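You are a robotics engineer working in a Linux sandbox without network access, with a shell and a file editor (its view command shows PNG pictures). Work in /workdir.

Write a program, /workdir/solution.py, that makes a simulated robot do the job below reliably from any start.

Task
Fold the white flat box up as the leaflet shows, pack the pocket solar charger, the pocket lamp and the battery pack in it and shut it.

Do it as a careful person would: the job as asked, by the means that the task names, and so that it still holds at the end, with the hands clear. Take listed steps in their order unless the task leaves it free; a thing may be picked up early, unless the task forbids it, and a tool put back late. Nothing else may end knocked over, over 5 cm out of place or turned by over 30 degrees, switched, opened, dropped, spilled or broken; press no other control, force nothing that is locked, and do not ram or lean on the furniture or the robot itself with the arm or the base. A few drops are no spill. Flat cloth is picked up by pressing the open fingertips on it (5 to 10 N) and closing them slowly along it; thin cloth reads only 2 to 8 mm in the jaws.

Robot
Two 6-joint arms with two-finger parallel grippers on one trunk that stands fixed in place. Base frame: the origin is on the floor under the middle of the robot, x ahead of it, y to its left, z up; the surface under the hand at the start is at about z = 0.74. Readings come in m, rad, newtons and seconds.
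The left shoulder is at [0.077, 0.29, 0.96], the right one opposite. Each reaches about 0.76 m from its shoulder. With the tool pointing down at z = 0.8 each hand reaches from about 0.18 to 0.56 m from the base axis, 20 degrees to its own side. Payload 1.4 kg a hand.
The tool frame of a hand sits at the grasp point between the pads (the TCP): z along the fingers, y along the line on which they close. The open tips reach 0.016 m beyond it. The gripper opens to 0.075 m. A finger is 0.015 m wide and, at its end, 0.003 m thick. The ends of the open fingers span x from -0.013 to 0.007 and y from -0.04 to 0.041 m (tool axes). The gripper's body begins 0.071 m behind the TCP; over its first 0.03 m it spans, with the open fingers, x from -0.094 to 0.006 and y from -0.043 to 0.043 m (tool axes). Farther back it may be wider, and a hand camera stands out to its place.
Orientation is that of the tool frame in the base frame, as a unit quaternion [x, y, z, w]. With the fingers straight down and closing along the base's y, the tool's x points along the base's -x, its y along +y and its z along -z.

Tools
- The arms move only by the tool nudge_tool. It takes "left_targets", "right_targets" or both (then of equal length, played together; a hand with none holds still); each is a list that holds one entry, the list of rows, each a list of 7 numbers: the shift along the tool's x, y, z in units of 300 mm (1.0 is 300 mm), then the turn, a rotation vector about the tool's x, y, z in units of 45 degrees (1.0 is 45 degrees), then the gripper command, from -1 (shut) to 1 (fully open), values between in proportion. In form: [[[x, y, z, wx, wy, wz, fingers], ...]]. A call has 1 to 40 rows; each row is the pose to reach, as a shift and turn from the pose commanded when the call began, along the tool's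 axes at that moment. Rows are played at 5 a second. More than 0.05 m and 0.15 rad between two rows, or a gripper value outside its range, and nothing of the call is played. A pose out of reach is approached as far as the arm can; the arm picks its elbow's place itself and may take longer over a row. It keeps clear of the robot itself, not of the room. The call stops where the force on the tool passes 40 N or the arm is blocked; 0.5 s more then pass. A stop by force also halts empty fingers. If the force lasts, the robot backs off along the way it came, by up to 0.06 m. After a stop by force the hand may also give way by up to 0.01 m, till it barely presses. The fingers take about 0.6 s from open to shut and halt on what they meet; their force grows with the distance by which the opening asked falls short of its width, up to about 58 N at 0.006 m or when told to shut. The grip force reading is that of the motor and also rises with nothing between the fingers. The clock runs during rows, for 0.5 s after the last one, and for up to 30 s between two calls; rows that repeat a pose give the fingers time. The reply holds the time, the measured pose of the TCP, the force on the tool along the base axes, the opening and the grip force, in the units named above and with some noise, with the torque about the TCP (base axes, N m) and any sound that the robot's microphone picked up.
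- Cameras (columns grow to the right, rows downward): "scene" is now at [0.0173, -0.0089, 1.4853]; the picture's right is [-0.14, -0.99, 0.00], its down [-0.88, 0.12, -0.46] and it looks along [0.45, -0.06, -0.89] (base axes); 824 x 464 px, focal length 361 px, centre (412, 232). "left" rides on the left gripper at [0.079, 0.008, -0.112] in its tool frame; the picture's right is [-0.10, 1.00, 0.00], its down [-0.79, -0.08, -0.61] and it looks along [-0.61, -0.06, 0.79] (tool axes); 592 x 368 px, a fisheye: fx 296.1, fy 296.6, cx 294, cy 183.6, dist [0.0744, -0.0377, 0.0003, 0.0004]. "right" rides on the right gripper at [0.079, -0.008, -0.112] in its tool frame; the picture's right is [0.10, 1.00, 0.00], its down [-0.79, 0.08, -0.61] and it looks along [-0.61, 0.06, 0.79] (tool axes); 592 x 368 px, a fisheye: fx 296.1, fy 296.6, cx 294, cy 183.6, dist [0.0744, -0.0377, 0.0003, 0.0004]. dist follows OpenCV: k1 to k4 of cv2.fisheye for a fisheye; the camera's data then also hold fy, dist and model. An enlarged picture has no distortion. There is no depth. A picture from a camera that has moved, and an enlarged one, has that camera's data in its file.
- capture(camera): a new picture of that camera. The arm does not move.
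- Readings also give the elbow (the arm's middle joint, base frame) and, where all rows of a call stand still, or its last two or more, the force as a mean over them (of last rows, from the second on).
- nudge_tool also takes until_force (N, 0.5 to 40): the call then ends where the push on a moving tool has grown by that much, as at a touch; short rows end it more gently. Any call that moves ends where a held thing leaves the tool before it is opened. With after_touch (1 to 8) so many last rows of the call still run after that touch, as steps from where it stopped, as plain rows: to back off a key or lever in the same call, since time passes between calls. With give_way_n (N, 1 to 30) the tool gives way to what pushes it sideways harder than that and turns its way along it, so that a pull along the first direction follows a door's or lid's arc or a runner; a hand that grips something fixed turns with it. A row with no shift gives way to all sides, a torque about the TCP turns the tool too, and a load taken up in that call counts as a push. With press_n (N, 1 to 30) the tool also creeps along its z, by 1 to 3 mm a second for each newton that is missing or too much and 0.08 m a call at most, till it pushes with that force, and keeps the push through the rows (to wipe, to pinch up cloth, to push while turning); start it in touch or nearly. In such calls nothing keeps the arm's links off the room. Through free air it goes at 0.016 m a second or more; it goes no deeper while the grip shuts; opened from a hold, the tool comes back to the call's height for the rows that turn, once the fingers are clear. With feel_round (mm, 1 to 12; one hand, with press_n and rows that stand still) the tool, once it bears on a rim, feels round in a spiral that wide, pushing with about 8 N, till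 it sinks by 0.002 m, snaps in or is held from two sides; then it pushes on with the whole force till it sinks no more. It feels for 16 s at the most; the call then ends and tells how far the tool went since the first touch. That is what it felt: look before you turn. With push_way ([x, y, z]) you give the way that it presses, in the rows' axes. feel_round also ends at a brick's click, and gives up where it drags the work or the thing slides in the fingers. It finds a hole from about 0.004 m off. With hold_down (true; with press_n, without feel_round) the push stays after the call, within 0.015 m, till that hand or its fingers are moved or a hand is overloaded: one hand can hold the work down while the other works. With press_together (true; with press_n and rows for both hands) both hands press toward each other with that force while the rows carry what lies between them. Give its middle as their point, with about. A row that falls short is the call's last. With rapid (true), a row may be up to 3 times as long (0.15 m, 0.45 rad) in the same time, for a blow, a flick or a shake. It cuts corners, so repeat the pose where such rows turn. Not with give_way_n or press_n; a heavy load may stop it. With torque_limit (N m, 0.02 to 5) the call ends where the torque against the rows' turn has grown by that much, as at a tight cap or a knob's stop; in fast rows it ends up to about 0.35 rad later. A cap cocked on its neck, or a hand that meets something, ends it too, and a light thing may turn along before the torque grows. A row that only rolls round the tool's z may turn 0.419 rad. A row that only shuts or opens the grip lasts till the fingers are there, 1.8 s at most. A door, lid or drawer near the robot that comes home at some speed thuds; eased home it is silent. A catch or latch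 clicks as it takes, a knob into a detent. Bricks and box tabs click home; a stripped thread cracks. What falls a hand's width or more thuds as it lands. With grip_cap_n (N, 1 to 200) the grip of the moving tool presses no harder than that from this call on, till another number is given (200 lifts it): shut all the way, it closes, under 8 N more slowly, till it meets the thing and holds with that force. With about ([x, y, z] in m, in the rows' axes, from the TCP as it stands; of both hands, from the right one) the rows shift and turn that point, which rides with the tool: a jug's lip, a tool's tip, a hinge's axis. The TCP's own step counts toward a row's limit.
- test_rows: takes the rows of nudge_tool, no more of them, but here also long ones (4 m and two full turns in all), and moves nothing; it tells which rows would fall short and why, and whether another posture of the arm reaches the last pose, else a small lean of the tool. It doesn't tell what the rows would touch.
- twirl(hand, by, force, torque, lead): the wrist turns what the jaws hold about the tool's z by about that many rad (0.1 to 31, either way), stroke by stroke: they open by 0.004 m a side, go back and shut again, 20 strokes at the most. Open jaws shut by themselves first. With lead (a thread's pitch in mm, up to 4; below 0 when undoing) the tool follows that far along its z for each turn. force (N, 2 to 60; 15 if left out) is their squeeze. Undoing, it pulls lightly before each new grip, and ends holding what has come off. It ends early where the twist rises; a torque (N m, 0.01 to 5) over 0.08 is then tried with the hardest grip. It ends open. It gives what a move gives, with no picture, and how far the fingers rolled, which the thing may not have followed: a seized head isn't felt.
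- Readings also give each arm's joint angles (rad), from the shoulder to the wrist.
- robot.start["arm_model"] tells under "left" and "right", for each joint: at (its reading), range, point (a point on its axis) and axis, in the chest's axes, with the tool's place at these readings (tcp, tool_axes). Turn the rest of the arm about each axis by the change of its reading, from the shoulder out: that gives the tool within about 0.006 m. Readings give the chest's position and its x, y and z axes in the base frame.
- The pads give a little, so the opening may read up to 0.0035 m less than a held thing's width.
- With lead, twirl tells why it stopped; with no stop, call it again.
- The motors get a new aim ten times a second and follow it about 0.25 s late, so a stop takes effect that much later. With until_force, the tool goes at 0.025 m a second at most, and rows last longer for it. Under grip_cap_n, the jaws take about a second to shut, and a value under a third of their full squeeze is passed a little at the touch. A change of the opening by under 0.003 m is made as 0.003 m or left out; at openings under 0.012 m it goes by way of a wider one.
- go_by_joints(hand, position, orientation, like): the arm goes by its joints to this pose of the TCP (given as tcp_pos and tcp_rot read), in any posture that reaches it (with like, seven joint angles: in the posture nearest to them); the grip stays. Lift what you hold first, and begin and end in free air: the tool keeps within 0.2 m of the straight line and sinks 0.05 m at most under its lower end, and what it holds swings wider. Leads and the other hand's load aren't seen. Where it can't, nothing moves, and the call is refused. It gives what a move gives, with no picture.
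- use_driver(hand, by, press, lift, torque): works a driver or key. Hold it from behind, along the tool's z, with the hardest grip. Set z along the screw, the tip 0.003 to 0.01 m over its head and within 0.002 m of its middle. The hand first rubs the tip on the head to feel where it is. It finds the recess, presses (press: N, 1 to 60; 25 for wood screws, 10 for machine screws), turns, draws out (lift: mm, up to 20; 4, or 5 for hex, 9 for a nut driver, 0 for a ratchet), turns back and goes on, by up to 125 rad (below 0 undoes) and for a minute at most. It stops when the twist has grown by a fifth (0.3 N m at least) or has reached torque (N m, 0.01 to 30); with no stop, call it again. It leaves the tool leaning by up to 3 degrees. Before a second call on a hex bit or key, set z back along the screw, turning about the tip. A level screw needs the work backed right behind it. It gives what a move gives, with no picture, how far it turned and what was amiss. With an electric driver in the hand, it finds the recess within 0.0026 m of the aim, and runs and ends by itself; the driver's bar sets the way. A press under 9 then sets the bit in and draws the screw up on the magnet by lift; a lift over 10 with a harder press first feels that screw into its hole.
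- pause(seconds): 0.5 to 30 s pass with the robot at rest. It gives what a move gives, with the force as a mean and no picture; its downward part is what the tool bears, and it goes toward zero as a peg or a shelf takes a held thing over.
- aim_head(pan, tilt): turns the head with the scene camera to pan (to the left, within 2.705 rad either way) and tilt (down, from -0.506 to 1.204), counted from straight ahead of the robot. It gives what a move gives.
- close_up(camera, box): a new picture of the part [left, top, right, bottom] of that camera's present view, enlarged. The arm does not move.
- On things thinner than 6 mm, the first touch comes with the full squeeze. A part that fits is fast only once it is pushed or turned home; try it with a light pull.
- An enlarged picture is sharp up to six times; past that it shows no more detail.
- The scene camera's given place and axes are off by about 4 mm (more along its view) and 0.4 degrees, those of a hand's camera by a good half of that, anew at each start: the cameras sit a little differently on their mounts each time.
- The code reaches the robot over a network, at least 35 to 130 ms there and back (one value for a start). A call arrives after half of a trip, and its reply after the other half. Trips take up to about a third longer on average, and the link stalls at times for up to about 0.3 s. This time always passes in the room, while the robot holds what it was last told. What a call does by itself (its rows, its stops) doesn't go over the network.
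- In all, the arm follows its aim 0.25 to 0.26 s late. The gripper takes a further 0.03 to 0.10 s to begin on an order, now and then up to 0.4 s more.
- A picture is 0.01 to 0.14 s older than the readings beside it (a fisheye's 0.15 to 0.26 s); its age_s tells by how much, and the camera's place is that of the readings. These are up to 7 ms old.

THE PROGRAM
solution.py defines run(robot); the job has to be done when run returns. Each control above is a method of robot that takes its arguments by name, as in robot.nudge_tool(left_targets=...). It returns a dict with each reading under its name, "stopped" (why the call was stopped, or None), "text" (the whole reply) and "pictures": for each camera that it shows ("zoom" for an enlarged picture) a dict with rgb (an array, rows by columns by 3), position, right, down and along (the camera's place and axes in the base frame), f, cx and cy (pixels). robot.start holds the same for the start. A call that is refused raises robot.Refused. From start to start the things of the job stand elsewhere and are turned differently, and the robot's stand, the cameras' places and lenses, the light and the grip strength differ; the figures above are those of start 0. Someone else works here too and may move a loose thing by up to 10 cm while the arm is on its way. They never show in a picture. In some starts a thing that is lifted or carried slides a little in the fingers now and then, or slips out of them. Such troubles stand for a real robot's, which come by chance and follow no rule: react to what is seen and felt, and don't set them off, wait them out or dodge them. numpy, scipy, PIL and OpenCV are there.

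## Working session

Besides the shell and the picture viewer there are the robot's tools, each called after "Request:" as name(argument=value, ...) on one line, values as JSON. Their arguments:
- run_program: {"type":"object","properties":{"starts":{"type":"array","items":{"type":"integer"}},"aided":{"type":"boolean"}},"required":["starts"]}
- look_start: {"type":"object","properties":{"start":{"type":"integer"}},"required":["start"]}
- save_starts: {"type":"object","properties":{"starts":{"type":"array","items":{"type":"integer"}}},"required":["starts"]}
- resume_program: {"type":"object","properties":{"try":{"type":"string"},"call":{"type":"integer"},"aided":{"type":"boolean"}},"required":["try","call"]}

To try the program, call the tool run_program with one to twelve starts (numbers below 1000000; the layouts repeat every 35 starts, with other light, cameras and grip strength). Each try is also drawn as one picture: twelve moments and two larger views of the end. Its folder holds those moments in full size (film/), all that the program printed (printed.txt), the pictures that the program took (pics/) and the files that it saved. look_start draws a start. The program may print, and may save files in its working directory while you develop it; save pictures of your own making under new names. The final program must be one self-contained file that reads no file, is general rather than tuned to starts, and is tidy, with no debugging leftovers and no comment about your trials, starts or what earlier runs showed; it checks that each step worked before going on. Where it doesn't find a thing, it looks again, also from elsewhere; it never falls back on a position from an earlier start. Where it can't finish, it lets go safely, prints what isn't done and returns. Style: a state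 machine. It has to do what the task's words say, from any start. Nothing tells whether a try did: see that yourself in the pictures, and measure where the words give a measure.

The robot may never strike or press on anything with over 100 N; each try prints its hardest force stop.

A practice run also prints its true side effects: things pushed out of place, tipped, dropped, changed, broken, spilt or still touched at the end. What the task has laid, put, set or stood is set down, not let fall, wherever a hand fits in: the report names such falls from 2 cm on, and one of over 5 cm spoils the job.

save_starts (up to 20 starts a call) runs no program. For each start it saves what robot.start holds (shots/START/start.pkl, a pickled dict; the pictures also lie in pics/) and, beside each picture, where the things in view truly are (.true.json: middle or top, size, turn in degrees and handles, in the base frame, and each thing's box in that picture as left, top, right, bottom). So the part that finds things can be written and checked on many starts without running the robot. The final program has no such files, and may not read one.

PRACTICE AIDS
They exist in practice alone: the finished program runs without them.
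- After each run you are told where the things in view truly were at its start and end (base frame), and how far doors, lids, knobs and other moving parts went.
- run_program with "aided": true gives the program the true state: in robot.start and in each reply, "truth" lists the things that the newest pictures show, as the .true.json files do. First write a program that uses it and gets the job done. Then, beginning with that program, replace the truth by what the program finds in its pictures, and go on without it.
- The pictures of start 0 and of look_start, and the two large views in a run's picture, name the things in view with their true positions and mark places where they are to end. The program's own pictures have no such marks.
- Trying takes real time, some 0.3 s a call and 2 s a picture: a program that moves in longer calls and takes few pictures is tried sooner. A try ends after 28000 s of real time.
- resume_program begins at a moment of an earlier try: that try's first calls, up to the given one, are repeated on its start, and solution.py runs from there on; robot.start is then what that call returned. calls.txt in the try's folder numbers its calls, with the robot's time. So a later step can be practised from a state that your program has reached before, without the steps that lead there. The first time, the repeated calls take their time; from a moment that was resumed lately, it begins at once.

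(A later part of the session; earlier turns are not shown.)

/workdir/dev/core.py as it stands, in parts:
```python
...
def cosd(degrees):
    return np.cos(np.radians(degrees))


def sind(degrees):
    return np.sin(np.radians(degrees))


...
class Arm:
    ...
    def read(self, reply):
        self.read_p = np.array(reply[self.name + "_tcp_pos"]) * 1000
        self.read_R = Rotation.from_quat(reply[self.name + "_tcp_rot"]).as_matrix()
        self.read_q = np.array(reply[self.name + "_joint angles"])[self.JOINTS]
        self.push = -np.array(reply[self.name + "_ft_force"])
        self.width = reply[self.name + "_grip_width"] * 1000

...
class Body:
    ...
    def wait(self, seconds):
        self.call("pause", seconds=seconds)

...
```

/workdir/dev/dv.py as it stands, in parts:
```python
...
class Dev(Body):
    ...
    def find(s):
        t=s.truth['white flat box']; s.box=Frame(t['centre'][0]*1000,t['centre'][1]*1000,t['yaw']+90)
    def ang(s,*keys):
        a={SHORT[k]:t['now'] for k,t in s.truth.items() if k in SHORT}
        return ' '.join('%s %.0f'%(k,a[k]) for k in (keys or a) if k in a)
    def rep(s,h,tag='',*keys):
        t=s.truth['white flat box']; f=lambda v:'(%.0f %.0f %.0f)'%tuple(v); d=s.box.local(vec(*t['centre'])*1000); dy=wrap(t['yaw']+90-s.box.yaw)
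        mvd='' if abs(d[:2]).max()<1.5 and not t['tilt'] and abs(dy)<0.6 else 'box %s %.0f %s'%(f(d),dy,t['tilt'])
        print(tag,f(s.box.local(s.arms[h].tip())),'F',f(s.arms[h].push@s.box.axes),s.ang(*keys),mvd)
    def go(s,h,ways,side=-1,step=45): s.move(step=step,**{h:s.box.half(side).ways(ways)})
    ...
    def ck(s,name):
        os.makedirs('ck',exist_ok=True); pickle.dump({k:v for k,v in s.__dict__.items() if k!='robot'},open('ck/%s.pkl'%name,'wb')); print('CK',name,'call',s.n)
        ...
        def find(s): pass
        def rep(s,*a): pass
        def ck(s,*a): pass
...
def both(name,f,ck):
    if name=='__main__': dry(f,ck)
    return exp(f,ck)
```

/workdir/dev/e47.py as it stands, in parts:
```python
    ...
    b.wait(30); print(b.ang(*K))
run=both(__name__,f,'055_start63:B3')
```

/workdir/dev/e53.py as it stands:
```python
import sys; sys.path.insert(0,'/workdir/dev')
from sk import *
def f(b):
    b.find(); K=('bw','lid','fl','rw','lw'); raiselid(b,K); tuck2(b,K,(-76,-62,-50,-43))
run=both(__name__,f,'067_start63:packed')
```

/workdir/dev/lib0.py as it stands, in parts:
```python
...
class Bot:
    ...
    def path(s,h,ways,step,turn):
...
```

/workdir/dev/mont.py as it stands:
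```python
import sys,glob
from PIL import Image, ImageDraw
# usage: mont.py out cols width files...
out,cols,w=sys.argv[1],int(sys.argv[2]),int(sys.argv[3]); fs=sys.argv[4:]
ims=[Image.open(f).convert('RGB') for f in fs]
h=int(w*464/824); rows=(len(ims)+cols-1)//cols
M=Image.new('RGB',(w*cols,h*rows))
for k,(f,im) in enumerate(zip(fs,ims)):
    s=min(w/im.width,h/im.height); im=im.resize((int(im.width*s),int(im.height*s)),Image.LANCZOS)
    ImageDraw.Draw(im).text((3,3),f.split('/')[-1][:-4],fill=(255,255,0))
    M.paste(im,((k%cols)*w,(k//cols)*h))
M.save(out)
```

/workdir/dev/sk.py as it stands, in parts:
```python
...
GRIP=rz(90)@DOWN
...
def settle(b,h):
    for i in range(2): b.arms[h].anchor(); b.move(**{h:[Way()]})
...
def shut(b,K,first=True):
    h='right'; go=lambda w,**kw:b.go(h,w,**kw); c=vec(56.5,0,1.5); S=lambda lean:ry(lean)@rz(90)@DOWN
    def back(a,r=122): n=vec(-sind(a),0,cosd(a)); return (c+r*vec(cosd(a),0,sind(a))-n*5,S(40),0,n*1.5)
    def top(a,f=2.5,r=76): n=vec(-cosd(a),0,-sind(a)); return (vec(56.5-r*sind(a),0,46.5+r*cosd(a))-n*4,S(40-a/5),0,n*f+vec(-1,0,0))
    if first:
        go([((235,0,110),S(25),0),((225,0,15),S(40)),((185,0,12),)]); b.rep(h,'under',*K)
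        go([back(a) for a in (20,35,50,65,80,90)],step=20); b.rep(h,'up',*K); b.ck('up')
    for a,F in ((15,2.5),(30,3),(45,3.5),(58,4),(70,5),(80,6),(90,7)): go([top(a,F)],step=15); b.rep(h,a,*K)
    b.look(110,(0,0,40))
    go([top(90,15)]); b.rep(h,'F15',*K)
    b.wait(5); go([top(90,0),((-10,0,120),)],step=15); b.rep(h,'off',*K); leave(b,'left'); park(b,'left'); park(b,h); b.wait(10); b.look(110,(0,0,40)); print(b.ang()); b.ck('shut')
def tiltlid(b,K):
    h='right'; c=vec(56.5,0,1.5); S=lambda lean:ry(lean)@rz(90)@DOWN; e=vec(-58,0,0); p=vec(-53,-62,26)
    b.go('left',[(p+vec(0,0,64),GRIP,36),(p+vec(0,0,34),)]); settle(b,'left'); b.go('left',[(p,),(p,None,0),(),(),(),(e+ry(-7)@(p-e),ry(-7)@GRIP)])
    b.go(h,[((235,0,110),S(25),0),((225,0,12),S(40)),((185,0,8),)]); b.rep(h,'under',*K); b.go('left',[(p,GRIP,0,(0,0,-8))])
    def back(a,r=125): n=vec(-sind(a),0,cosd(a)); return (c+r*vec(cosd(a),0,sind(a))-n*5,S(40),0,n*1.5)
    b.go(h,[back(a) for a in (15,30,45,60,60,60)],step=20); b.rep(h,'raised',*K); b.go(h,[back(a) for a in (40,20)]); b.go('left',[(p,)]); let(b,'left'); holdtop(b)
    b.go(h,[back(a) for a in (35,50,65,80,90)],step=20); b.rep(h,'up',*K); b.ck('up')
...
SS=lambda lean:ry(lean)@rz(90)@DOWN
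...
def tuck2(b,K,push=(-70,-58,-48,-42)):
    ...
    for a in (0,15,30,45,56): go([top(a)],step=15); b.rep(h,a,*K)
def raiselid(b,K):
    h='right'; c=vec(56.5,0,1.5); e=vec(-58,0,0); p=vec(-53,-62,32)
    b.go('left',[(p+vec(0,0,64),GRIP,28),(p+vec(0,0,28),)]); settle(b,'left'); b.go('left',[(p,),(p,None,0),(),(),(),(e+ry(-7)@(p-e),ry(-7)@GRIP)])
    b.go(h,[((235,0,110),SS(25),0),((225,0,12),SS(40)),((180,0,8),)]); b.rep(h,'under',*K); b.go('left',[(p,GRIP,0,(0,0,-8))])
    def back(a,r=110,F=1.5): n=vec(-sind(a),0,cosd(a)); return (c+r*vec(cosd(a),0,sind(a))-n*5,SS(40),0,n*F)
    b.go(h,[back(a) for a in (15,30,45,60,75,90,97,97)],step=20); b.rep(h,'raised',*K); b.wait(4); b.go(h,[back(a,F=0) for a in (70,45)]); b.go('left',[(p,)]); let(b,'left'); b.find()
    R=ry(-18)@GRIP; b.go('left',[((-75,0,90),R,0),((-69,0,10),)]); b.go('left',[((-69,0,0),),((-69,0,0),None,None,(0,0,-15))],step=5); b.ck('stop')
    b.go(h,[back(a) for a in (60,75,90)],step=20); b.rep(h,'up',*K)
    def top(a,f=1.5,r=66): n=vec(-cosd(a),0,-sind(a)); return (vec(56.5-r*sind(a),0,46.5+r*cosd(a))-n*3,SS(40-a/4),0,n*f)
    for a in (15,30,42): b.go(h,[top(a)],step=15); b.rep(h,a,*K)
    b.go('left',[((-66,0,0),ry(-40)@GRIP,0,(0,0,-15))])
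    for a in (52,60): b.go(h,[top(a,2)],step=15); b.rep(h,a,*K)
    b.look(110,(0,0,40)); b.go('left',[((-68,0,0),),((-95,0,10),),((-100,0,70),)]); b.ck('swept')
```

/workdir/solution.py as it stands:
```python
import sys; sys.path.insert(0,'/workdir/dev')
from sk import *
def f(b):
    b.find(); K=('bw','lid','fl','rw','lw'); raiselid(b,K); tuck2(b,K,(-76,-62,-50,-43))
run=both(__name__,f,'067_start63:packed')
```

Request:
resume_program(try="067_start63", call=304, aided=true)

```text
start 63: the program ran to its end; ended at 719 s after 41 calls; force stops 1, the hardest at 40 N; side effects: none; picture: runs/068_start63/film.png
truly, at the start (base frame, m): white flat box middle [0.378, -0.088, 0.741], turned -90.0 degrees; pocket solar charger middle [0.356, 0.105, 0.748], turned 56.0 degrees; white flat box inside top [0.38, -0.088, 0.743], turned -90.0 degrees; pocket lamp middle [0.453, 0.107, 0.749], turned -126.0 degrees; battery pack middle [0.548, 0.113, 0.749], turned -26.0 degrees; white flat box front wall middle [0.299, -0.088, 0.741], turned to -0.0 degrees (shut 90.0, open 0.0); white flat box wall top middle [0.273, -0.088, 0.741], turned to -0.0 degrees (shut 90.0, open 0.0); white flat box inner wall middle [0.248, -0.088, 0.741], turned to -0.0 degrees (shut 90.0, open 0.0); white flat box right front ear middle [0.297, -0.207, 0.741], turned to -0.0 degrees (shut 90.0, open 0.0); white flat box right side middle [0.378, -0.207, 0.741], turned to 0.0 degrees (shut 90.0, open 0.0); white flat box left front ear middle [0.297, 0.031, 0.741], turned to -0.0 degrees (shut 90.0, open 0.0); white flat box back wall middle [0.458, -0.088, 0.741], turned to -0.0 degrees (shut 90.0, open 0.0); white flat box left side middle [0.378, 0.031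, 0.741], turned to 0.0 degrees (shut 90.0, open 0.0); white flat box right back ear middle [0.457, -0.207, 0.741], turned to 0.0 degrees (shut 90.0, open 0.0); white flat box left back ear middle [0.457, 0.031, 0.741], turned to 0.0 degrees (shut 90.0, open 0.0); white flat box lid middle [0.532, -0.088, 0.741], turned to -0.0 degrees (shut 90.0, open 0.0)
truly, at the end (base frame, m): white flat box middle [0.371, 0.008, 0.741], turned -170.0 degrees; pocket solar charger middle [0.322, -0.01, 0.751], turned 11.0 degrees; white flat box inside top [0.371, 0.006, 0.743], turned -170.0 degrees; pocket lamp middle [0.375, -0.001, 0.752], turned -169.0 degrees; battery pack middle [0.424, 0.01, 0.752], turned -170.0 degrees; white flat box lid flap middle [0.408, -0.198, 0.759], turned to 75.5 degrees (shut 90.0, open 0.0); white flat box right lid wing middle [0.305, -0.162, 0.758], turned to 80.1 degrees (shut 90.0, open 0.0); white flat box wall top middle [0.361, 0.061, 0.787], turned to 87.9 degrees (shut 90.0, open 0.0); white flat box lid middle [0.398, -0.143, 0.742], turned to 0.0 degrees (shut 90.0, open 0.0); white flat box front wall middle [0.361, 0.064, 0.764], turned to 89.3 degrees (shut 90.0, open 0.0); white flat box inner wall middle [0.362, 0.057, 0.765], turned to 91.2 degrees (shut 90.0, open 0.0); white flat box left front ear middle [0.428, 0.073, 0.764], turned to 89.6 degrees (shut 90.0, open 0.0); white flat box right back ear middle [0.311, -0.057, 0.763], turned to 89.4 degrees (shut 90.0, open 0.0); white flat box back wall middle [0.385, -0.07, 0.742], turned to 0.1 degrees (shut 90.0, open 0.0); white flat box left lid wing middle [0.495, -0.128, 0.757], turned to 68.5 degrees (shut 90.0, open 0.0); white flat box right side middle [0.276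, -0.009, 0.764], turned to 91.3 degrees (shut 90.0, open 0.0)
truly, parts that move: white flat box front wall turns from 90 (shut) to 0 (open) degrees: -0 at the start, -0 to 90.6 on the way, 89.3 at the end; white flat box wall top turns from 90 (shut) to 0 (open) degrees: -0 at the start, -0 to 91.2 on the way, 87.9 at the end; white flat box inner wall turns from 90 (shut) to 0 (open) degrees: -0 at the start, -0 to 97.7 on the way, 91.2 at the end; white flat box right front ear turns from 90 (shut) to 0 (open) degrees: -0 at the start, -0 to 90 on the way, 89.6 at the end; white flat box right side turns from 90 (shut) to 0 (open) degrees: 0 at the start, 0 to 91.7 on the way, 91.3 at the end; white flat box left front ear turns from 90 (shut) to 0 (open) degrees: -0 at the start, -0 to 90 on the way, 89.6 at the end; white flat box back wall turns from 90 (shut) to 0 (open) degrees: -0 at the start, -4.7 to 0.7 on the way, 0.1 at the end; white flat box left side turns from 90 (shut) to 0 (open) degrees: 0 at the start, 0 to 91.7 on the way, 89.3 at the end
 STOP 309 stopped in row 8 (right hand): the force on the tool passed its limit at 40 N (the reading
under (177 2 23) F (0 2 -4) bw 0 lid -0 fl 142 rw 80 lw 69 
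raised (42 -2 113) F (1 1 1) bw 0 lid -0 fl 142 rw 80 lw 69 
CK stop call 318
up (54 -2 113) F (-1 2 -0) bw 0 lid 0 fl 76 rw 80 lw 69 
15 (36 -2 111) F (-0 -0 0) bw 0 lid 0 fl 76 rw 80 lw 69 
30 (22 -2 105) F (1 1 -0) bw 0 lid 0 fl 76 rw 80 lw 69 
42 (11 -3 96) F (0 1 1) bw 0 lid 0 fl 76 rw 80 lw 69 
52 (3 -3 86) F (-0 -1 -0) bw 0 lid 0 fl 76 rw 80 lw 69 
60 (-1 -4 78) F (-0 1 0) bw 0 lid 0 fl 76 rw 80 lw 69 
CK swept call 327
64 (1 -4 70) F (1 0 -0) bw 0 lid 0 fl 76 rw 80 lw 69 
-76 (-79 -1 65) F (-0 1 0) bw 0 lid 0 fl 76 rw 80 lw 69 
-62 (-63 0 68) F (0 0 0) bw 0 lid 0 fl 76 rw 80 lw 69 
-50 (-46 1 71) F (-0 1 -1) bw 0 lid 0 fl 76 rw 80 lw 69 
-43 (-35 2 75) F (0 -1 0) bw 0 lid 0 fl 76 rw 80 lw 69 
72 (-36 1 65) F (-0 0 0) bw 0 lid 0 fl 76 rw 80 lw 69 
79 (-36 2 58) F (1 -2 -1) bw 0 lid 0 fl 76 rw 80 lw 69 
away (-82 -0 56) F (-0 1 1) bw 0 lid 0 fl 76 rw 80 lw 69 
F6 (-3 -9 27) F (-0 3 0) bw 0 lid 0 fl 76 rw 80 lw 69 
F15 (3 -10 18) F (-0 -1 -8) bw 0 lid 0 fl 76 rw 80 lw 69 
off (-9 -2 117) F (-1 0 1) bw 0 lid 0 fl 76 rw 80 lw 69 
fw 89 wt 88 iw 91 rfe 90 rs 91 lfe 90 bw 0 ls 89 rbe 89 lbe 97 lid 0 rw 80 lw 68 fl 76
CK shut call 345
```

```bash
cd /workdir; python3 - <<'E'
s=open('dev/sk.py').read()
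i=s.index('def raiselid'); s=s[:i]+s[i:].replace("((235,0,110),SS(25),0),((225,0,12),SS(40)),((180,0,8),)","((250,0,110),SS(25),0),((248,0,10),SS(42)),((180,0,7),)")
open('dev/sk.py','w').write(s)
E
python3 dev/e53.py
```

```text
  ! call 331 arms 26
  ! call 332 arms 26
fw 89 wt 87 iw 92 rfe 90 rs 92 lfe 90 bw 0 ls 89 rbe 90 lbe 97 lid 0 rw 80 lw 69 fl 57
dry end 339 seconds 47.0
```

Request:
resume_program(try="067_start63", call=304, aided=true)

```text
start 63: the program ran to its end; ended at 682 s after 20 calls; force stops 0; side effects: none; picture: runs/069_start63/film.png
truly, at the start (base frame, m): white flat box middle [0.378, -0.088, 0.741], turned -90.0 degrees; pocket solar charger middle [0.356, 0.105, 0.748], turned 56.0 degrees; white flat box inside top [0.38, -0.088, 0.743], turned -90.0 degrees; pocket lamp middle [0.453, 0.107, 0.749], turned -126.0 degrees; battery pack middle [0.548, 0.113, 0.749], turned -26.0 degrees; white flat box front wall middle [0.299, -0.088, 0.741], turned to -0.0 degrees (shut 90.0, open 0.0); white flat box wall top middle [0.273, -0.088, 0.741], turned to -0.0 degrees (shut 90.0, open 0.0); white flat box inner wall middle [0.248, -0.088, 0.741], turned to -0.0 degrees (shut 90.0, open 0.0); white flat box right front ear middle [0.297, -0.207, 0.741], turned to -0.0 degrees (shut 90.0, open 0.0); white flat box right side middle [0.378, -0.207, 0.741], turned to 0.0 degrees (shut 90.0, open 0.0); white flat box left front ear middle [0.297, 0.031, 0.741], turned to -0.0 degrees (shut 90.0, open 0.0); white flat box back wall middle [0.458, -0.088, 0.741], turned to -0.0 degrees (shut 90.0, open 0.0); white flat box left side middle [0.378, 0.031, 0.741], turned to 0.0 degrees (shut 90.0, open 0.0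); white flat box right back ear middle [0.457, -0.207, 0.741], turned to 0.0 degrees (shut 90.0, open 0.0); white flat box left back ear middle [0.457, 0.031, 0.741], turned to 0.0 degrees (shut 90.0, open 0.0); white flat box lid middle [0.532, -0.088, 0.741], turned to -0.0 degrees (shut 90.0, open 0.0)
truly, at the end (base frame, m): white flat box middle [0.334, 0.109, 0.741], turned -160.0 degrees; pocket solar charger middle [0.297, 0.074, 0.751], turned 16.0 degrees; white flat box inside top [0.335, 0.108, 0.743], turned -160.0 degrees; pocket lamp middle [0.331, 0.113, 0.752], turned -158.0 degrees; battery pack middle [0.372, 0.136, 0.752], turned -158.0 degrees; white flat box front wall middle [0.315, 0.163, 0.764], turned to 89.4 degrees (shut 90.0, open 0.0); white flat box inner wall middle [0.317, 0.156, 0.765], turned to 94.5 degrees (shut 90.0, open 0.0); white flat box wall top middle [0.316, 0.16, 0.787], turned to 84.6 degrees (shut 90.0, open 0.0); white flat box right front ear middle [0.252, 0.136, 0.764], turned to 89.6 degrees (shut 90.0, open 0.0); white flat box right back ear middle [0.287, 0.031, 0.764], turned to 79.8 degrees (shut 90.0, open 0.0); white flat box back wall middle [0.361, 0.036, 0.747], turned to 15.2 degrees (shut 90.0, open 0.0); white flat box left back ear middle [0.419, 0.087, 0.764], turned to 96.9 degrees (shut 90.0, open 0.0); white flat box right side middle [0.244, 0.076, 0.764], turned to 90.0 degrees (shut 90.0, open 0.0); white flat box left side middle [0.425, 0.142, 0.764], turned to 89.3 degrees (shut 90.0, open 0.0); white flat box lid middle [0.386, -0.031, 0.767], turned to 0.3 degrees (shut 90.0, open 0.0); white flat box right lid wing middle [0.296, -0.062, 0.783], turned to 80.1 degrees (shut 90.0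, open 0.0)
truly, parts that move: white flat box front wall turns from 90 (shut) to 0 (open) degrees: -0 at the start, -0 to 89.4 on the way, 89.4 at the end; white flat box wall top turns from 90 (shut) to 0 (open) degrees: -0 at the start, -0 to 87 on the way, 84.6 at the end; white flat box inner wall turns from 90 (shut) to 0 (open) degrees: -0 at the start, -0 to 96 on the way, 94.5 at the end; white flat box right front ear turns from 90 (shut) to 0 (open) degrees: -0 at the start, -0 to 89.6 on the way, 89.6 at the end; white flat box right side turns from 90 (shut) to 0 (open) degrees: 0 at the start, 0 to 91.5 on the way, 90 at the end; white flat box left front ear turns from 90 (shut) to 0 (open) degrees: -0 at the start, -0 to -0 on the way, -0 at the end; white flat box back wall turns from 90 (shut) to 0 (open) degrees: -0 at the start, -0.1 to 40.4 on the way, 15.2 at the end; white flat box left side turns from 90 (shut) to 0 (open) degrees: 0 at the start, 0 to 89.3 on the way, 89.3 at the end
 STOP 309 stopped in row 9 (left hand): the held thing left the tool; the commanded pose is now the 
under (183 1 4) F (-0 1 -0) bw 1 lid 1 fl 61 rw 80 lw 68 box (-22 1 1) 0 0
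raised (48 2 111) F (-1 2 1) bw 40 lid 11 fl 57 rw 80 lw 68 box (-106 -17 2) 10 1
CK stop call 318
up (56 -2 112) F (-1 3 0) bw 15 lid 0 fl 57 rw 80 lw 68 
15 (37 -3 113) F (-0 -0 1) bw 15 lid 0 fl 57 rw 80 lw 68 
30 (23 -3 105) F (-1 2 0) bw 15 lid 0 fl 57 rw 80 lw 68 
42 (12 -2 96) F (-0 1 1) bw 15 lid 0 fl 57 rw 80 lw 68 
TROUBLE at call 323 , approached as far as the arm can: row 2 (row 2: the arm would meet the robot's body; short by 0.006 m and 0.14 rad)
```

```bash
cd /workdir; tail -22 runs/069_start63/calls.txt | cut -c1-220 | head -9; ls runs/069_start63/film; python3 dev/mont.py pics/a.png 3 520 $(ls runs/069_start63/film/* | tail -14 | head -9)
```

```text
303 651.0 s nudge_tool
304 651.1 s close_up
305 652.8 s nudge_tool
306 653.6 s nudge_tool
307 654.3 s nudge_tool
308 656.3 s nudge_tool
309 658.8 s nudge_tool
310 659.6 s nudge_tool
311 660.5 s nudge_tool
00_651s.png
01_651s.png
02_651s.png
03_651s.png
04_651s.png
05_651s.png
06_682s.png
07_682s.png
08_682s.png
09_682s.png
10_682s.png
11_682s.png
```

View /workdir/pics/a.png

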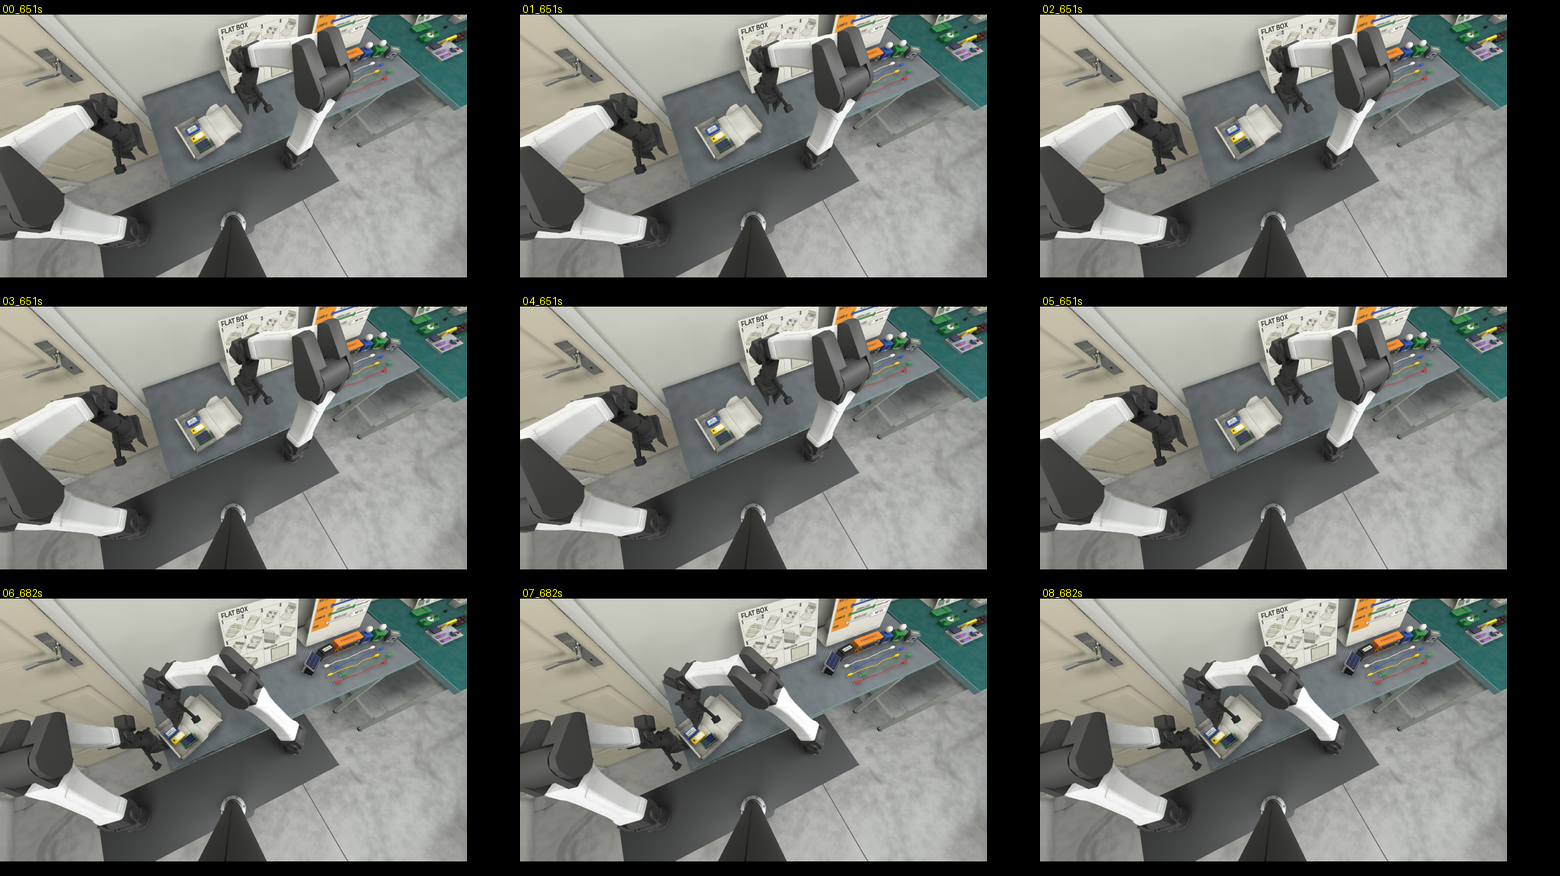

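```bash
cd /workdir; python3 - <<'E'
s=open('dev/sk.py').read()
i=s.index('def raiselid'); t=s[i:]
t=t.replace(",(e+ry(-7)@(p-e),ry(-7)@GRIP)])",",(p,GRIP,0,(0,0,-8))]); b.rep('left','w%.1f'%b.arms['left'].width,'wt')").replace("p=vec(-53,-62,32)","p=vec(-53,-62,28)")
a=t.index("    b.go(h,[((250,0,110)"); e=t.index("    def back")
t=t[:a]+'''    a0=b.truth['lid flap']['now']; q=vec(204.6+16*cosd(a0),0,1.5+16*sind(a0)); w=lambda a,g:(c+ry(-a)@(q-c),SS(90-a0-a*.6),g,ry(-a)@vec(0,0,1.2*(a>0)))
    b.go(h,[(q+vec(35,0,70),SS(90-a0),36),(q+vec(16,0,25),)]); settle(b,h); b.go(h,[w(0,36),w(0,0),(),(),()]); b.rep(h,'w%.1f'%b.arms[h].width,*K)
    b.go(h,[w(a,0) for a in (12,24,36,50,50)],step=20); b.wait(2); b.rep(h,'50',*K); b.go(h,[w(a,0) for a in (36,24,24)]+[w(24,36)]*3+[(w(24,36)[0]+vec(15,0,45),),((250,0,100),SS(30),0),((245,0,25),SS(40)),((175,0,20),)]); b.rep(h,'under',*K); b.ck('under')
'''+t[e:]
open('dev/sk.py','w').write(s[:i]+t)
E
python3 dev/e53.py
```

```text
  ! call 335 arms 26
  ! call 336 arms 26
fw 89 wt 87 iw 92 rfe 90 rs 92 lfe 90 bw 0 ls 89 rbe 90 lbe 97 lid 0 rw 80 lw 69 fl 57
dry end 343 seconds 54.8
```

Request:
resume_program(try="067_start63", call=304, aided=true)

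```text
start 63: the program ran to its end; ended at 729 s after 45 calls; force stops 0; side effects: none; picture: runs/070_start63/film.png
truly, at the start (base frame, m): white flat box middle [0.378, -0.088, 0.741], turned -90.0 degrees; pocket solar charger middle [0.356, 0.105, 0.748], turned 56.0 degrees; white flat box inside top [0.38, -0.088, 0.743], turned -90.0 degrees; pocket lamp middle [0.453, 0.107, 0.749], turned -126.0 degrees; battery pack middle [0.548, 0.113, 0.749], turned -26.0 degrees; white flat box front wall middle [0.299, -0.088, 0.741], turned to -0.0 degrees (shut 90.0, open 0.0); white flat box wall top middle [0.273, -0.088, 0.741], turned to -0.0 degrees (shut 90.0, open 0.0); white flat box inner wall middle [0.248, -0.088, 0.741], turned to -0.0 degrees (shut 90.0, open 0.0); white flat box right front ear middle [0.297, -0.207, 0.741], turned to -0.0 degrees (shut 90.0, open 0.0); white flat box right side middle [0.378, -0.207, 0.741], turned to 0.0 degrees (shut 90.0, open 0.0); white flat box left front ear middle [0.297, 0.031, 0.741], turned to -0.0 degrees (shut 90.0, open 0.0); white flat box back wall middle [0.458, -0.088, 0.741], turned to -0.0 degrees (shut 90.0, open 0.0); white flat box left side middle [0.378, 0.031, 0.741], turned to 0.0 degrees (shut 90.0, open 0.0); white flat box right back ear middle [0.457, -0.207, 0.741], turned to 0.0 degrees (shut 90.0, open 0.0); white flat box left back ear middle [0.457, 0.031, 0.741], turned to 0.0 degrees (shut 90.0, open 0.0); white flat box lid middle [0.532, -0.088, 0.741], turned to -0.0 degrees (shut 90.0, open 0.0)
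truly, at the end (base frame, m): white flat box middle [0.362, 0.045, 0.741], turned -171.0 degrees; pocket solar charger middle [0.313, 0.03, 0.751], turned 9.0 degrees; white flat box inside top [0.362, 0.043, 0.743], turned -171.0 degrees; pocket lamp middle [0.366, 0.035, 0.752], turned -171.0 degrees; battery pack middle [0.415, 0.045, 0.752], turned -172.0 degrees; white flat box wall top middle [0.354, 0.097, 0.787], turned to 85.8 degrees (shut 90.0, open 0.0); white flat box front wall middle [0.354, 0.101, 0.764], turned to 89.3 degrees (shut 90.0, open 0.0); white flat box inner wall middle [0.355, 0.094, 0.765], turned to 93.3 degrees (shut 90.0, open 0.0); white flat box lid flap middle [0.378, -0.061, 0.889], turned to 53.0 degrees (shut 90.0, open 0.0); white flat box right lid wing middle [0.28, -0.056, 0.832], turned to 74.1 degrees (shut 90.0, open 0.0); white flat box lid middle [0.378, -0.056, 0.825], turned to 22.5 degrees (shut 90.0, open 0.0); white flat box right side middle [0.266, 0.03, 0.764], turned to 88.9 degrees (shut 90.0, open 0.0); white flat box left side middle [0.458, 0.059, 0.764], turned to 89.2 degrees (shut 90.0, open 0.0); white flat box back wall middle [0.373, -0.026, 0.759], turned to 49.7 degrees (shut 90.0, open 0.0); white flat box right back ear middle [0.3, -0.019, 0.764], turned to 89.8 degrees (shut 90.0, open 0.0); white flat box left back ear middle [0.441, 0.006, 0.764], turned to 97.7 degrees (shut 90.0, open 0.0)
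truly, parts that move: white flat box front wall turns from 90 (shut) to 0 (open) degrees: -0 at the start, -0 to 90.4 on the way, 89.3 at the end; white flat box wall top turns from 90 (shut) to 0 (open) degrees: -0 at the start, -0 to 87 on the way, 85.8 at the end; white flat box inner wall turns from 90 (shut) to 0 (open) degrees: -0 at the start, -0 to 93.9 on the way, 93.3 at the end; white flat box right front ear turns from 90 (shut) to 0 (open) degrees: -0 at the start, -0 to -0 on the way, -0 at the end; white flat box right side turns from 90 (shut) to 0 (open) degrees: 0 at the start, 0 to 91.5 on the way, 88.9 at the end; white flat box left front ear turns from 90 (shut) to 0 (open) degrees: -0 at the start, -0 to -0 on the way, -0 at the end; white flat box back wall turns from 90 (shut) to 0 (open) degrees: -0 at the start, -0 to 91.1 on the way, 49.7 at the end; white flat box left side turns from 90 (shut) to 0 (open) degrees: 0 at the start, 0 to 89.3 on the way, 89.2 at the end
w8.8 (-53 -60 27) F (-0 -0 -9) wt 87 box (2 1 1) 0 0
w2.0 (215 -1 16) F (-2 0 -1) bw 0 lid -0 fl 57 rw 80 lw 69 box (2 1 1) 0 0
50 (150 -0 133) F (-1 1 1) bw 42 lid 11 fl 34 rw 80 lw 69 box (1 1 2) 1 1
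under (176 0 20) F (-1 -2 1) bw 23 lid 3 fl 53 rw 80 lw 68 box (2 1 1) 0 0
CK under call 315
raised (47 0 113) F (-1 -1 0) bw 91 lid 10 fl 53 rw 80 lw 68 box (2 1 1) 0 0
CK stop call 322
up (58 0 114) F (-1 0 2) bw 88 lid 4 fl 53 rw 80 lw 68 
15 (41 -0 112) F (-2 0 -0) bw 91 lid 12 fl 53 rw 80 lw 68 box (0 0 2) 0 1
30 (28 -1 105) F (-3 2 -0) bw 91 lid 14 fl 53 rw 80 lw 68 box (-12 -2 3) -1 1
42 (20 -0 96) F (-3 0 -2) bw 91 lid 24 fl 53 rw 80 lw 68 box (-12 -2 2) -1 1
52 (11 -0 89) F (-3 1 -2) bw 91 lid 35 fl 53 rw 80 lw 68 box (-13 -2 2) -1 0
60 (6 -0 85) F (-3 -1 -4) bw 91 lid 42 fl 53 rw 80 lw 68 box (-13 -2 1) -1 0
CK swept call 331
64 (7 -0 85) F (-3 1 -6) bw 91 lid 42 fl 53 rw 80 lw 68 box (-13 -2 1) -1 0
-76 (-75 3 73) F (-0 -0 -0) bw 91 lid 42 fl 53 rw 80 lw 68 
-62 (-58 4 76) F (1 0 -1) bw 91 lid 42 fl 53 rw 80 lw 68 
-50 (-43 6 79) F (0 0 0) bw 91 lid 42 fl 53 rw 80 lw 68 
-43 (-32 6 81) F (-0 1 -1) bw 91 lid 42 fl 53 rw 80 lw 68 
72 (-33 6 71) F (2 1 0) bw 91 lid 42 fl 53 rw 80 lw 68 box (-6 -0 1) 0 0
79 (-33 7 64) F (-1 -0 0) bw 91 lid 42 fl 53 rw 80 lw 68 box (-6 -0 1) 0 0
away (-80 5 61) F (-0 -1 0) bw 91 lid 42 fl 53 rw 80 lw 68 box (-6 -0 1) 0 0
F6 (11 2 81) F (-12 2 -22) bw 91 lid 42 fl 53 rw 80 lw 67 box (-6 -0 1) 0 0
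F15 (13 1 78) F (-10 -0 -31) bw 91 lid 42 fl 53 rw 80 lw 67 box (-6 -0 1) 0 0
off (-2 2 118) F (-1 -0 1) bw 87 lid 30 fl 53 rw 74 lw 63 box (-25 -1 1) 0 0
fw 89 wt 86 iw 93 rfe 90 rs 89 lfe 90 bw 50 ls 89 rbe 90 lbe 98 lid 22 rw 74 lw 63 fl 53
CK shut call 349
```

```bash
cd /workdir; python3 - <<'E'
s=open('dev/sk.py').read()
i=s.index('def raiselid'); t=s[i:]
t=t.replace("b.rep(h,'w%.1f'%b.arms[h].width,*K)\n","b.rep(h,'w%.1f'%b.arms[h].width,*K)\n    if relax:\n        for a0 in (60,40,relax,relax,relax,relax,relax,45,57): q=vec(204.6+16*cosd(a0),0,1.5+16*sind(a0)); b.go(h,[w(0,0)])\n",1).replace("def raiselid(b,K):","def raiselid(b,K,relax=0):")
t=t.replace("((-69,0,10),)]); b.go('left',[((-69,0,0),),((-69,0,0),None,None,(0,0,-15))],step=5)","((-69,0,10),)]); b.go('left',[((-64,0,2),),((-64,0,0),None,None,(0,0,-15))],step=5)").replace("b.rep(h,'up',*K)","b.rep(h,'up',*K); b.find()").replace("b.rep(h,a,*K)\n    b.go('left',[((-66","b.rep(h,a,*K); b.find()\n    b.go('left',[((-64")
open('dev/sk.py','w').write(s[:i]+t)
E
cat > dev/e54.py <<'E'
import sys; sys.path.insert(0,'/workdir/dev')
from sk import *
def f(b):
    b.find(); K=('bw','lid','fl'); raiselid(b,K,22); tuck2(b,K,(-76,-62,-52,-45))
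run=both(__name__,f,'055_start63:B3')
E
python3 dev/e54.py; cp dev/e54.py solution.py
```

```text
  ! call 353 arms 25
  ! call 354 arms 26
fw 89 wt 88 iw 91 rfe 90 rs 92 lfe 90 bw 0 ls 91 rbe 90 lbe 97 lid -0 rw 98 lw 93 fl 103
dry end 361 seconds 63.8
```

Request:
resume_program(try="055_start63", call=313, aided=true)

```text
start 63: the program ran to its end; ended at 774 s after 54 calls; force stops 1, the hardest at 40 N; side effects: none; picture: runs/071_start63/film.png
truly, at the start (base frame, m): white flat box middle [0.378, -0.088, 0.741], turned -90.0 degrees; pocket solar charger middle [0.356, 0.105, 0.748], turned 56.0 degrees; white flat box inside top [0.38, -0.088, 0.743], turned -90.0 degrees; pocket lamp middle [0.453, 0.107, 0.749], turned -126.0 degrees; battery pack middle [0.548, 0.113, 0.749], turned -26.0 degrees; white flat box front wall middle [0.299, -0.088, 0.741], turned to -0.0 degrees (shut 90.0, open 0.0); white flat box wall top middle [0.273, -0.088, 0.741], turned to -0.0 degrees (shut 90.0, open 0.0); white flat box inner wall middle [0.248, -0.088, 0.741], turned to -0.0 degrees (shut 90.0, open 0.0); white flat box right front ear middle [0.297, -0.207, 0.741], turned to -0.0 degrees (shut 90.0, open 0.0); white flat box right side middle [0.378, -0.207, 0.741], turned to 0.0 degrees (shut 90.0, open 0.0); white flat box left front ear middle [0.297, 0.031, 0.741], turned to -0.0 degrees (shut 90.0, open 0.0); white flat box back wall middle [0.458, -0.088, 0.741], turned to -0.0 degrees (shut 90.0, open 0.0); white flat box left side middle [0.378, 0.031, 0.741], turned to 0.0 degrees (shut 90.0, open 0.0); white flat box right back ear middle [0.457, -0.207, 0.741], turned to 0.0 degrees (shut 90.0, open 0.0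); white flat box left back ear middle [0.457, 0.031, 0.741], turned to 0.0 degrees (shut 90.0, open 0.0); white flat box lid middle [0.532, -0.088, 0.741], turned to -0.0 degrees (shut 90.0, open 0.0)
truly, at the end (base frame, m): white flat box middle [0.363, 0.01, 0.741], turned -170.0 degrees; pocket solar charger middle [0.299, 0.162, 0.748], turned 90.0 degrees; white flat box inside top [0.363, 0.008, 0.743], turned -170.0 degrees; pocket lamp middle [0.399, 0.168, 0.749], turned -90.0 degrees; battery pack middle [0.549, 0.119, 0.749], turned -22.0 degrees; white flat box lid flap middle [0.399, -0.187, 0.76], turned to 103.6 degrees (shut 90.0, open 0.0); white flat box right lid wing middle [0.302, -0.159, 0.758], turned to 97.7 degrees (shut 90.0, open 0.0); white flat box lid middle [0.39, -0.141, 0.742], turned to 0.6 degrees (shut 90.0, open 0.0); white flat box wall top middle [0.354, 0.062, 0.787], turned to 87.3 degrees (shut 90.0, open 0.0); white flat box front wall middle [0.353, 0.066, 0.764], turned to 89.4 degrees (shut 90.0, open 0.0); white flat box inner wall middle [0.354, 0.059, 0.765], turned to 91.7 degrees (shut 90.0, open 0.0); white flat box left front ear middle [0.42, 0.074, 0.764], turned to 89.6 degrees (shut 90.0, open 0.0); white flat box right front ear middle [0.287, 0.05, 0.763], turned to 89.6 degrees (shut 90.0, open 0.0); white flat box left lid wing middle [0.481, -0.127, 0.758], turned to 92.7 degrees (shut 90.0, open 0.0); white flat box right back ear middle [0.303, -0.055, 0.763], turned to 89.7 degrees (shut 90.0, open 0.0); white flat box back wall middle [0.377, -0.068, 0.742], turned to 0.0 degrees (shut 90.0, open 0.0)
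truly, parts that move: white flat box front wall turns from 90 (shut) to 0 (open) degrees: -0 at the start, -0 to 92.9 on the way, 89.4 at the end; white flat box wall top turns from 90 (shut) to 0 (open) degrees: -0 at the start, -0 to 97.7 on the way, 87.3 at the end; white flat box inner wall turns from 90 (shut) to 0 (open) degrees: -0 at the start, -0 to 110.1 on the way, 91.7 at the end; white flat box right front ear turns from 90 (shut) to 0 (open) degrees: -0 at the start, -26.9 to 134.4 on the way, 89.6 at the end; white flat box right side turns from 90 (shut) to 0 (open) degrees: 0 at the start, 0 to 145.8 on the way, 91.6 at the end; white flat box left front ear turns from 90 (shut) to 0 (open) degrees: -0 at the start, -21.7 to 134 on the way, 89.6 at the end; white flat box back wall turns from 90 (shut) to 0 (open) degrees: -0 at the start, -6.5 to 2.9 on the way, 0 at the end; white flat box left side turns from 90 (shut) to 0 (open) degrees: 0 at the start, 0 to 143.9 on the way, 91 at the end
w8.6 (-53 -61 30) F (1 -1 -8) wt 88 box (2 -0 2) 0 0
w0.0 (183 1 25) F (3 -0 -5) bw -1 lid 0 fl 137 box (2 -0 2) 0 0
50 (141 0 133) F (0 1 -0) bw -0 lid 0 fl 104 box (2 -0 2) 0 0
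under (182 2 19) F (-3 0 -1) bw -1 lid 0 fl 145 
CK under call 333
raised (42 -1 114) F (0 0 0) bw -1 lid 1 fl 145 
CK stop call 340
up (56 -0 114) F (-0 1 -0) bw -1 lid 1 fl 104 
15 (39 0 113) F (-0 -0 -1) bw -1 lid 1 fl 104 
30 (22 0 106) F (-1 2 -1) bw -1 lid 1 fl 104 
42 (13 -2 96) F (-1 1 -0) bw -1 lid 1 fl 104 
52 (5 -3 86) F (0 1 1) bw -1 lid 1 fl 104 
60 (0 -2 78) F (-1 3 0) bw -1 lid 1 fl 104 
CK swept call 349
64 (2 -2 70) F (-1 1 1) bw -1 lid 1 fl 104 
-76 (-77 1 75) F (1 -1 -0) bw -1 lid 1 fl 104 
-62 (-60 4 79) F (0 0 0) bw -1 lid 1 fl 104 
-52 (-46 3 82) F (-1 -2 1) bw -1 lid 1 fl 104 
-45 (-36 3 85) F (1 1 -1) bw -1 lid 1 fl 104 
72 (-34 4 76) F (0 -1 -0) bw -1 lid 1 fl 104 
79 (-34 3 69) F (0 -0 -0) bw -1 lid 1 fl 104 
away (-80 2 66) F (-0 0 2) bw -1 lid 1 fl 104 
F6 (-2 -9 29) F (-1 1 0) bw -1 lid 1 fl 104 
F15 (18 -17 1) F (1 -0 -1) bw 0 lid 1 fl 104 
off (-8 0 120) F (2 -1 -0) bw 0 lid 1 fl 104 
fw 89 wt 87 iw 92 rfe 90 rs 92 lfe 90 bw 0 ls 91 rbe 90 lbe 97 lid 1 rw 98 lw 93 fl 104
CK shut call 367
```

```bash
cd /workdir; python3 - <<'E'
s=open('dev/sk.py').read()
s=s.replace("[(q+vec(35,0,70),SS(90-a0),36),(q+vec(16,0,25),)]","[(q+vec(0,0,40)+45*vec(cosd(a0),0,sind(a0)),SS(90-a0),36),(q+32*vec(cosd(a0),0,sind(a0)),)]")
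s=s.replace("for a0 in (60,40,relax,relax,relax,relax,relax,45,57): q=vec(204.6+16*cosd(a0),0,1.5+16*sind(a0)); b.go(h,[w(0,0)])","for a0 in (75,50,relax,relax,relax,45,57): q=vec(204.6+16*cosd(a0),0,1.5+16*sind(a0)); b.go(h,[w(0,0)]); print(b.ang('fl'),end=' ')")
open('dev/sk.py','w').write(s)
E
sed -i 's/K,22)/K,27)/' dev/e54.py; python3 dev/e54.py; cp dev/e54.py solution.py
```

```text
fl 103 fl 103 fl 103 fl 103 fl 103 fl 103 fl 103   ! call 351 arms 25
  ! call 352 arms 26
fw 89 wt 88 iw 91 rfe 90 rs 92 lfe 90 bw 0 ls 91 rbe 90 lbe 97 lid -0 rw 98 lw 93 fl 103
dry end 359 seconds 62.0
```

Request:
resume_program(try="055_start63", call=313, aided=true)

```text
start 63: the program ran to its end; ended at 775 s after 52 calls; force stops 0; side effects: pk charger on the floor; pk lamp on the floor; picture: runs/072_start63/film.png
truly, at the start (base frame, m): white flat box middle [0.378, -0.088, 0.741], turned -90.0 degrees; pocket solar charger middle [0.356, 0.105, 0.748], turned 56.0 degrees; white flat box inside top [0.38, -0.088, 0.743], turned -90.0 degrees; pocket lamp middle [0.453, 0.107, 0.749], turned -126.0 degrees; battery pack middle [0.548, 0.113, 0.749], turned -26.0 degrees; white flat box front wall middle [0.299, -0.088, 0.741], turned to -0.0 degrees (shut 90.0, open 0.0); white flat box wall top middle [0.273, -0.088, 0.741], turned to -0.0 degrees (shut 90.0, open 0.0); white flat box inner wall middle [0.248, -0.088, 0.741], turned to -0.0 degrees (shut 90.0, open 0.0); white flat box right front ear middle [0.297, -0.207, 0.741], turned to -0.0 degrees (shut 90.0, open 0.0); white flat box right side middle [0.378, -0.207, 0.741], turned to 0.0 degrees (shut 90.0, open 0.0); white flat box left front ear middle [0.297, 0.031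, 0.741], turned to -0.0 degrees (shut 90.0, open 0.0); white flat box back wall middle [0.458, -0.088, 0.741], turned to -0.0 degrees (shut 90.0, open 0.0); white flat box left side middle [0.378, 0.031, 0.741], turned to 0.0 degrees (shut 90.0, open 0.0); white flat box right back ear middle [0.457, -0.207, 0.741], turned to 0.0 degrees (shut 90.0, open 0.0); white flat box left back ear middle [0.457, 0.031, 0.741], turned to 0.0 degrees (shut 90.0, open 0.0); white flat box lid middle [0.532, -0.088, 0.741], turned to -0.0 degrees (shut 90.0, open 0.0)
truly, at the end (base frame, m): white flat box middle [0.333, 0.19, 0.741], turned -173.0 degrees; pocket solar charger middle [0.316, 0.215, 0.024], turned -36.0 degrees; white flat box inside top [0.333, 0.188, 0.743], turned -173.0 degrees; pocket lamp middle [0.383, 0.214, 0.009], turned -120.0 degrees; battery pack middle [0.549, 0.119, 0.749], turned -22.0 degrees; white flat box wall top middle [0.327, 0.243, 0.787], turned to 87.9 degrees (shut 90.0, open 0.0); white flat box lid flap middle [0.343, 0.111, 0.876], turned to 77.3 degrees (shut 90.0, open 0.0); white flat box inner wall middle [0.327, 0.239, 0.765], turned to 91.2 degrees (shut 90.0, open 0.0); white flat box front wall middle [0.326, 0.247, 0.764], turned to 89.4 degrees (shut 90.0, open 0.0); white flat box lid middle [0.345, 0.096, 0.82], turned to 51.7 degrees (shut 90.0, open 0.0); white flat box left side middle [0.428, 0.202, 0.764], turned to 91.0 degrees (shut 90.0, open 0.0); white flat box left lid wing middle [0.433, 0.123, 0.823], turned to 92.7 degrees (shut 90.0, open 0.0); white flat box right side middle [0.238, 0.178, 0.764], turned to 91.5 degrees (shut 90.0, open 0.0); white flat box right lid wing middle [0.254, 0.101, 0.823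], turned to 97.6 degrees (shut 90.0, open 0.0); white flat box left back ear middle [0.41, 0.149, 0.763], turned to 97.1 degrees (shut 90.0, open 0.0); white flat box right back ear middle [0.27, 0.129, 0.763], turned to 90.3 degrees (shut 90.0, open 0.0)
truly, parts that move: white flat box front wall turns from 90 (shut) to 0 (open) degrees: -0 at the start, -0 to 90.5 on the way, 89.4 at the end; white flat box wall top turns from 90 (shut) to 0 (open) degrees: -0 at the start, -0 to 89 on the way, 87.9 at the end; white flat box inner wall turns from 90 (shut) to 0 (open) degrees: -0 at the start, -0 to 92 on the way, 91.2 at the end; white flat box right front ear turns from 90 (shut) to 0 (open) degrees: -0 at the start, -0 to -0 on the way, -0 at the end; white flat box right side turns from 90 (shut) to 0 (open) degrees: 0 at the start, 0 to 91.7 on the way, 91.5 at the end; white flat box left front ear turns from 90 (shut) to 0 (open) degrees: -0 at the start, -0 to -0 on the way, -0 at the end; white flat box back wall turns from 90 (shut) to 0 (open) degrees: -0 at the start, -0.4 to 91.1 on the way, 36.1 at the end; white flat box left side turns from 90 (shut) to 0 (open) degrees: 0 at the start, 0 to 91.1 on the way, 91 at the end
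w8.6 (-52 -61 34) F (-1 -1 -12) wt 88 box (3 -1 2) 0 0
w2.0 (203 1 19) F (-0 0 -2) bw -0 lid -0 fl 105 box (3 -1 2) 0 0
fl 77 fl 52 fl 29 fl 29 fl 29 fl 46 fl 58 50 (155 1 131) F (-2 -1 -1) bw 38 lid 12 fl 38 box (2 -0 3) 0 1
under (179 2 19) F (-3 -3 0) bw 20 lid 3 fl 61 
CK under call 331
raised (45 0 111) F (-1 2 -0) bw 91 lid 9 fl 62 box (1 -0 3) 0 1
CK stop call 338
up (57 -1 112) F (-1 -1 -0) bw 80 lid 3 fl 62 box (-8 -1 6) 0 4
15 (37 0 114) F (-1 2 -0) bw 86 lid 4 fl 62 box (9 0 23) 0 22
30 (22 -0 110) F (-1 2 -0) bw 91 lid 5 fl 62 box (1 -0 24) 0 24
42 (15 -0 107) F (-4 1 -4) bw 91 lid 15 fl 62 box (0 0 24) 0 24
52 (6 -0 101) F (-2 0 -6) bw 91 lid 35 fl 62 box (-1 0 26) 0 26
60 (4 1 86) F (-3 -0 -4) bw 91 lid 43 fl 62 box (-14 0 15) 0 14
CK swept call 347
64 (2 -2 70) F (-1 3 -1) bw 63 lid 24 fl 62 box (-78 -1 1) -1 0
-76 (-77 2 74) F (0 0 0) bw 63 lid 24 fl 62 box (0 0 2) -1 0
-62 (-59 2 76) F (-1 -1 -1) bw 63 lid 24 fl 62 box (0 0 1) -1 0
-52 (-48 2 78) F (1 0 0) bw 63 lid 24 fl 62 box (0 0 1) -1 0
-45 (-39 4 80) F (-1 -1 1) bw 63 lid 24 fl 62 box (0 0 1) -1 0
 TEXT heard: thud, thud, thud
72 (-37 3 72) F (1 0 0) bw 61 lid 24 fl 65 box (-89 -5 1) 2 0
79 (-36 1 65) F (0 -0 -2) bw 61 lid 24 fl 72 box (-89 -5 1) 2 0
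away (-81 0 65) F (0 0 1) bw 61 lid 24 fl 72 box (-90 -5 1) 2 0
F6 (-4 -4 54) F (-5 2 -10) bw 55 lid 31 fl 73 box (-90 -5 2) 2 0
F15 (14 -5 18) F (-2 0 -10) bw 18 lid 90 fl 77 box (-90 -3 19) 0 18
off (-11 0 118) F (1 0 1) bw 35 lid 53 fl 77 box (-106 2 2) -2 2
fw 89 wt 88 iw 91 rfe 90 rs 92 lfe 90 bw 36 ls 91 rbe 90 lbe 97 lid 52 rw 98 lw 93 fl 77
CK shut call 365
```

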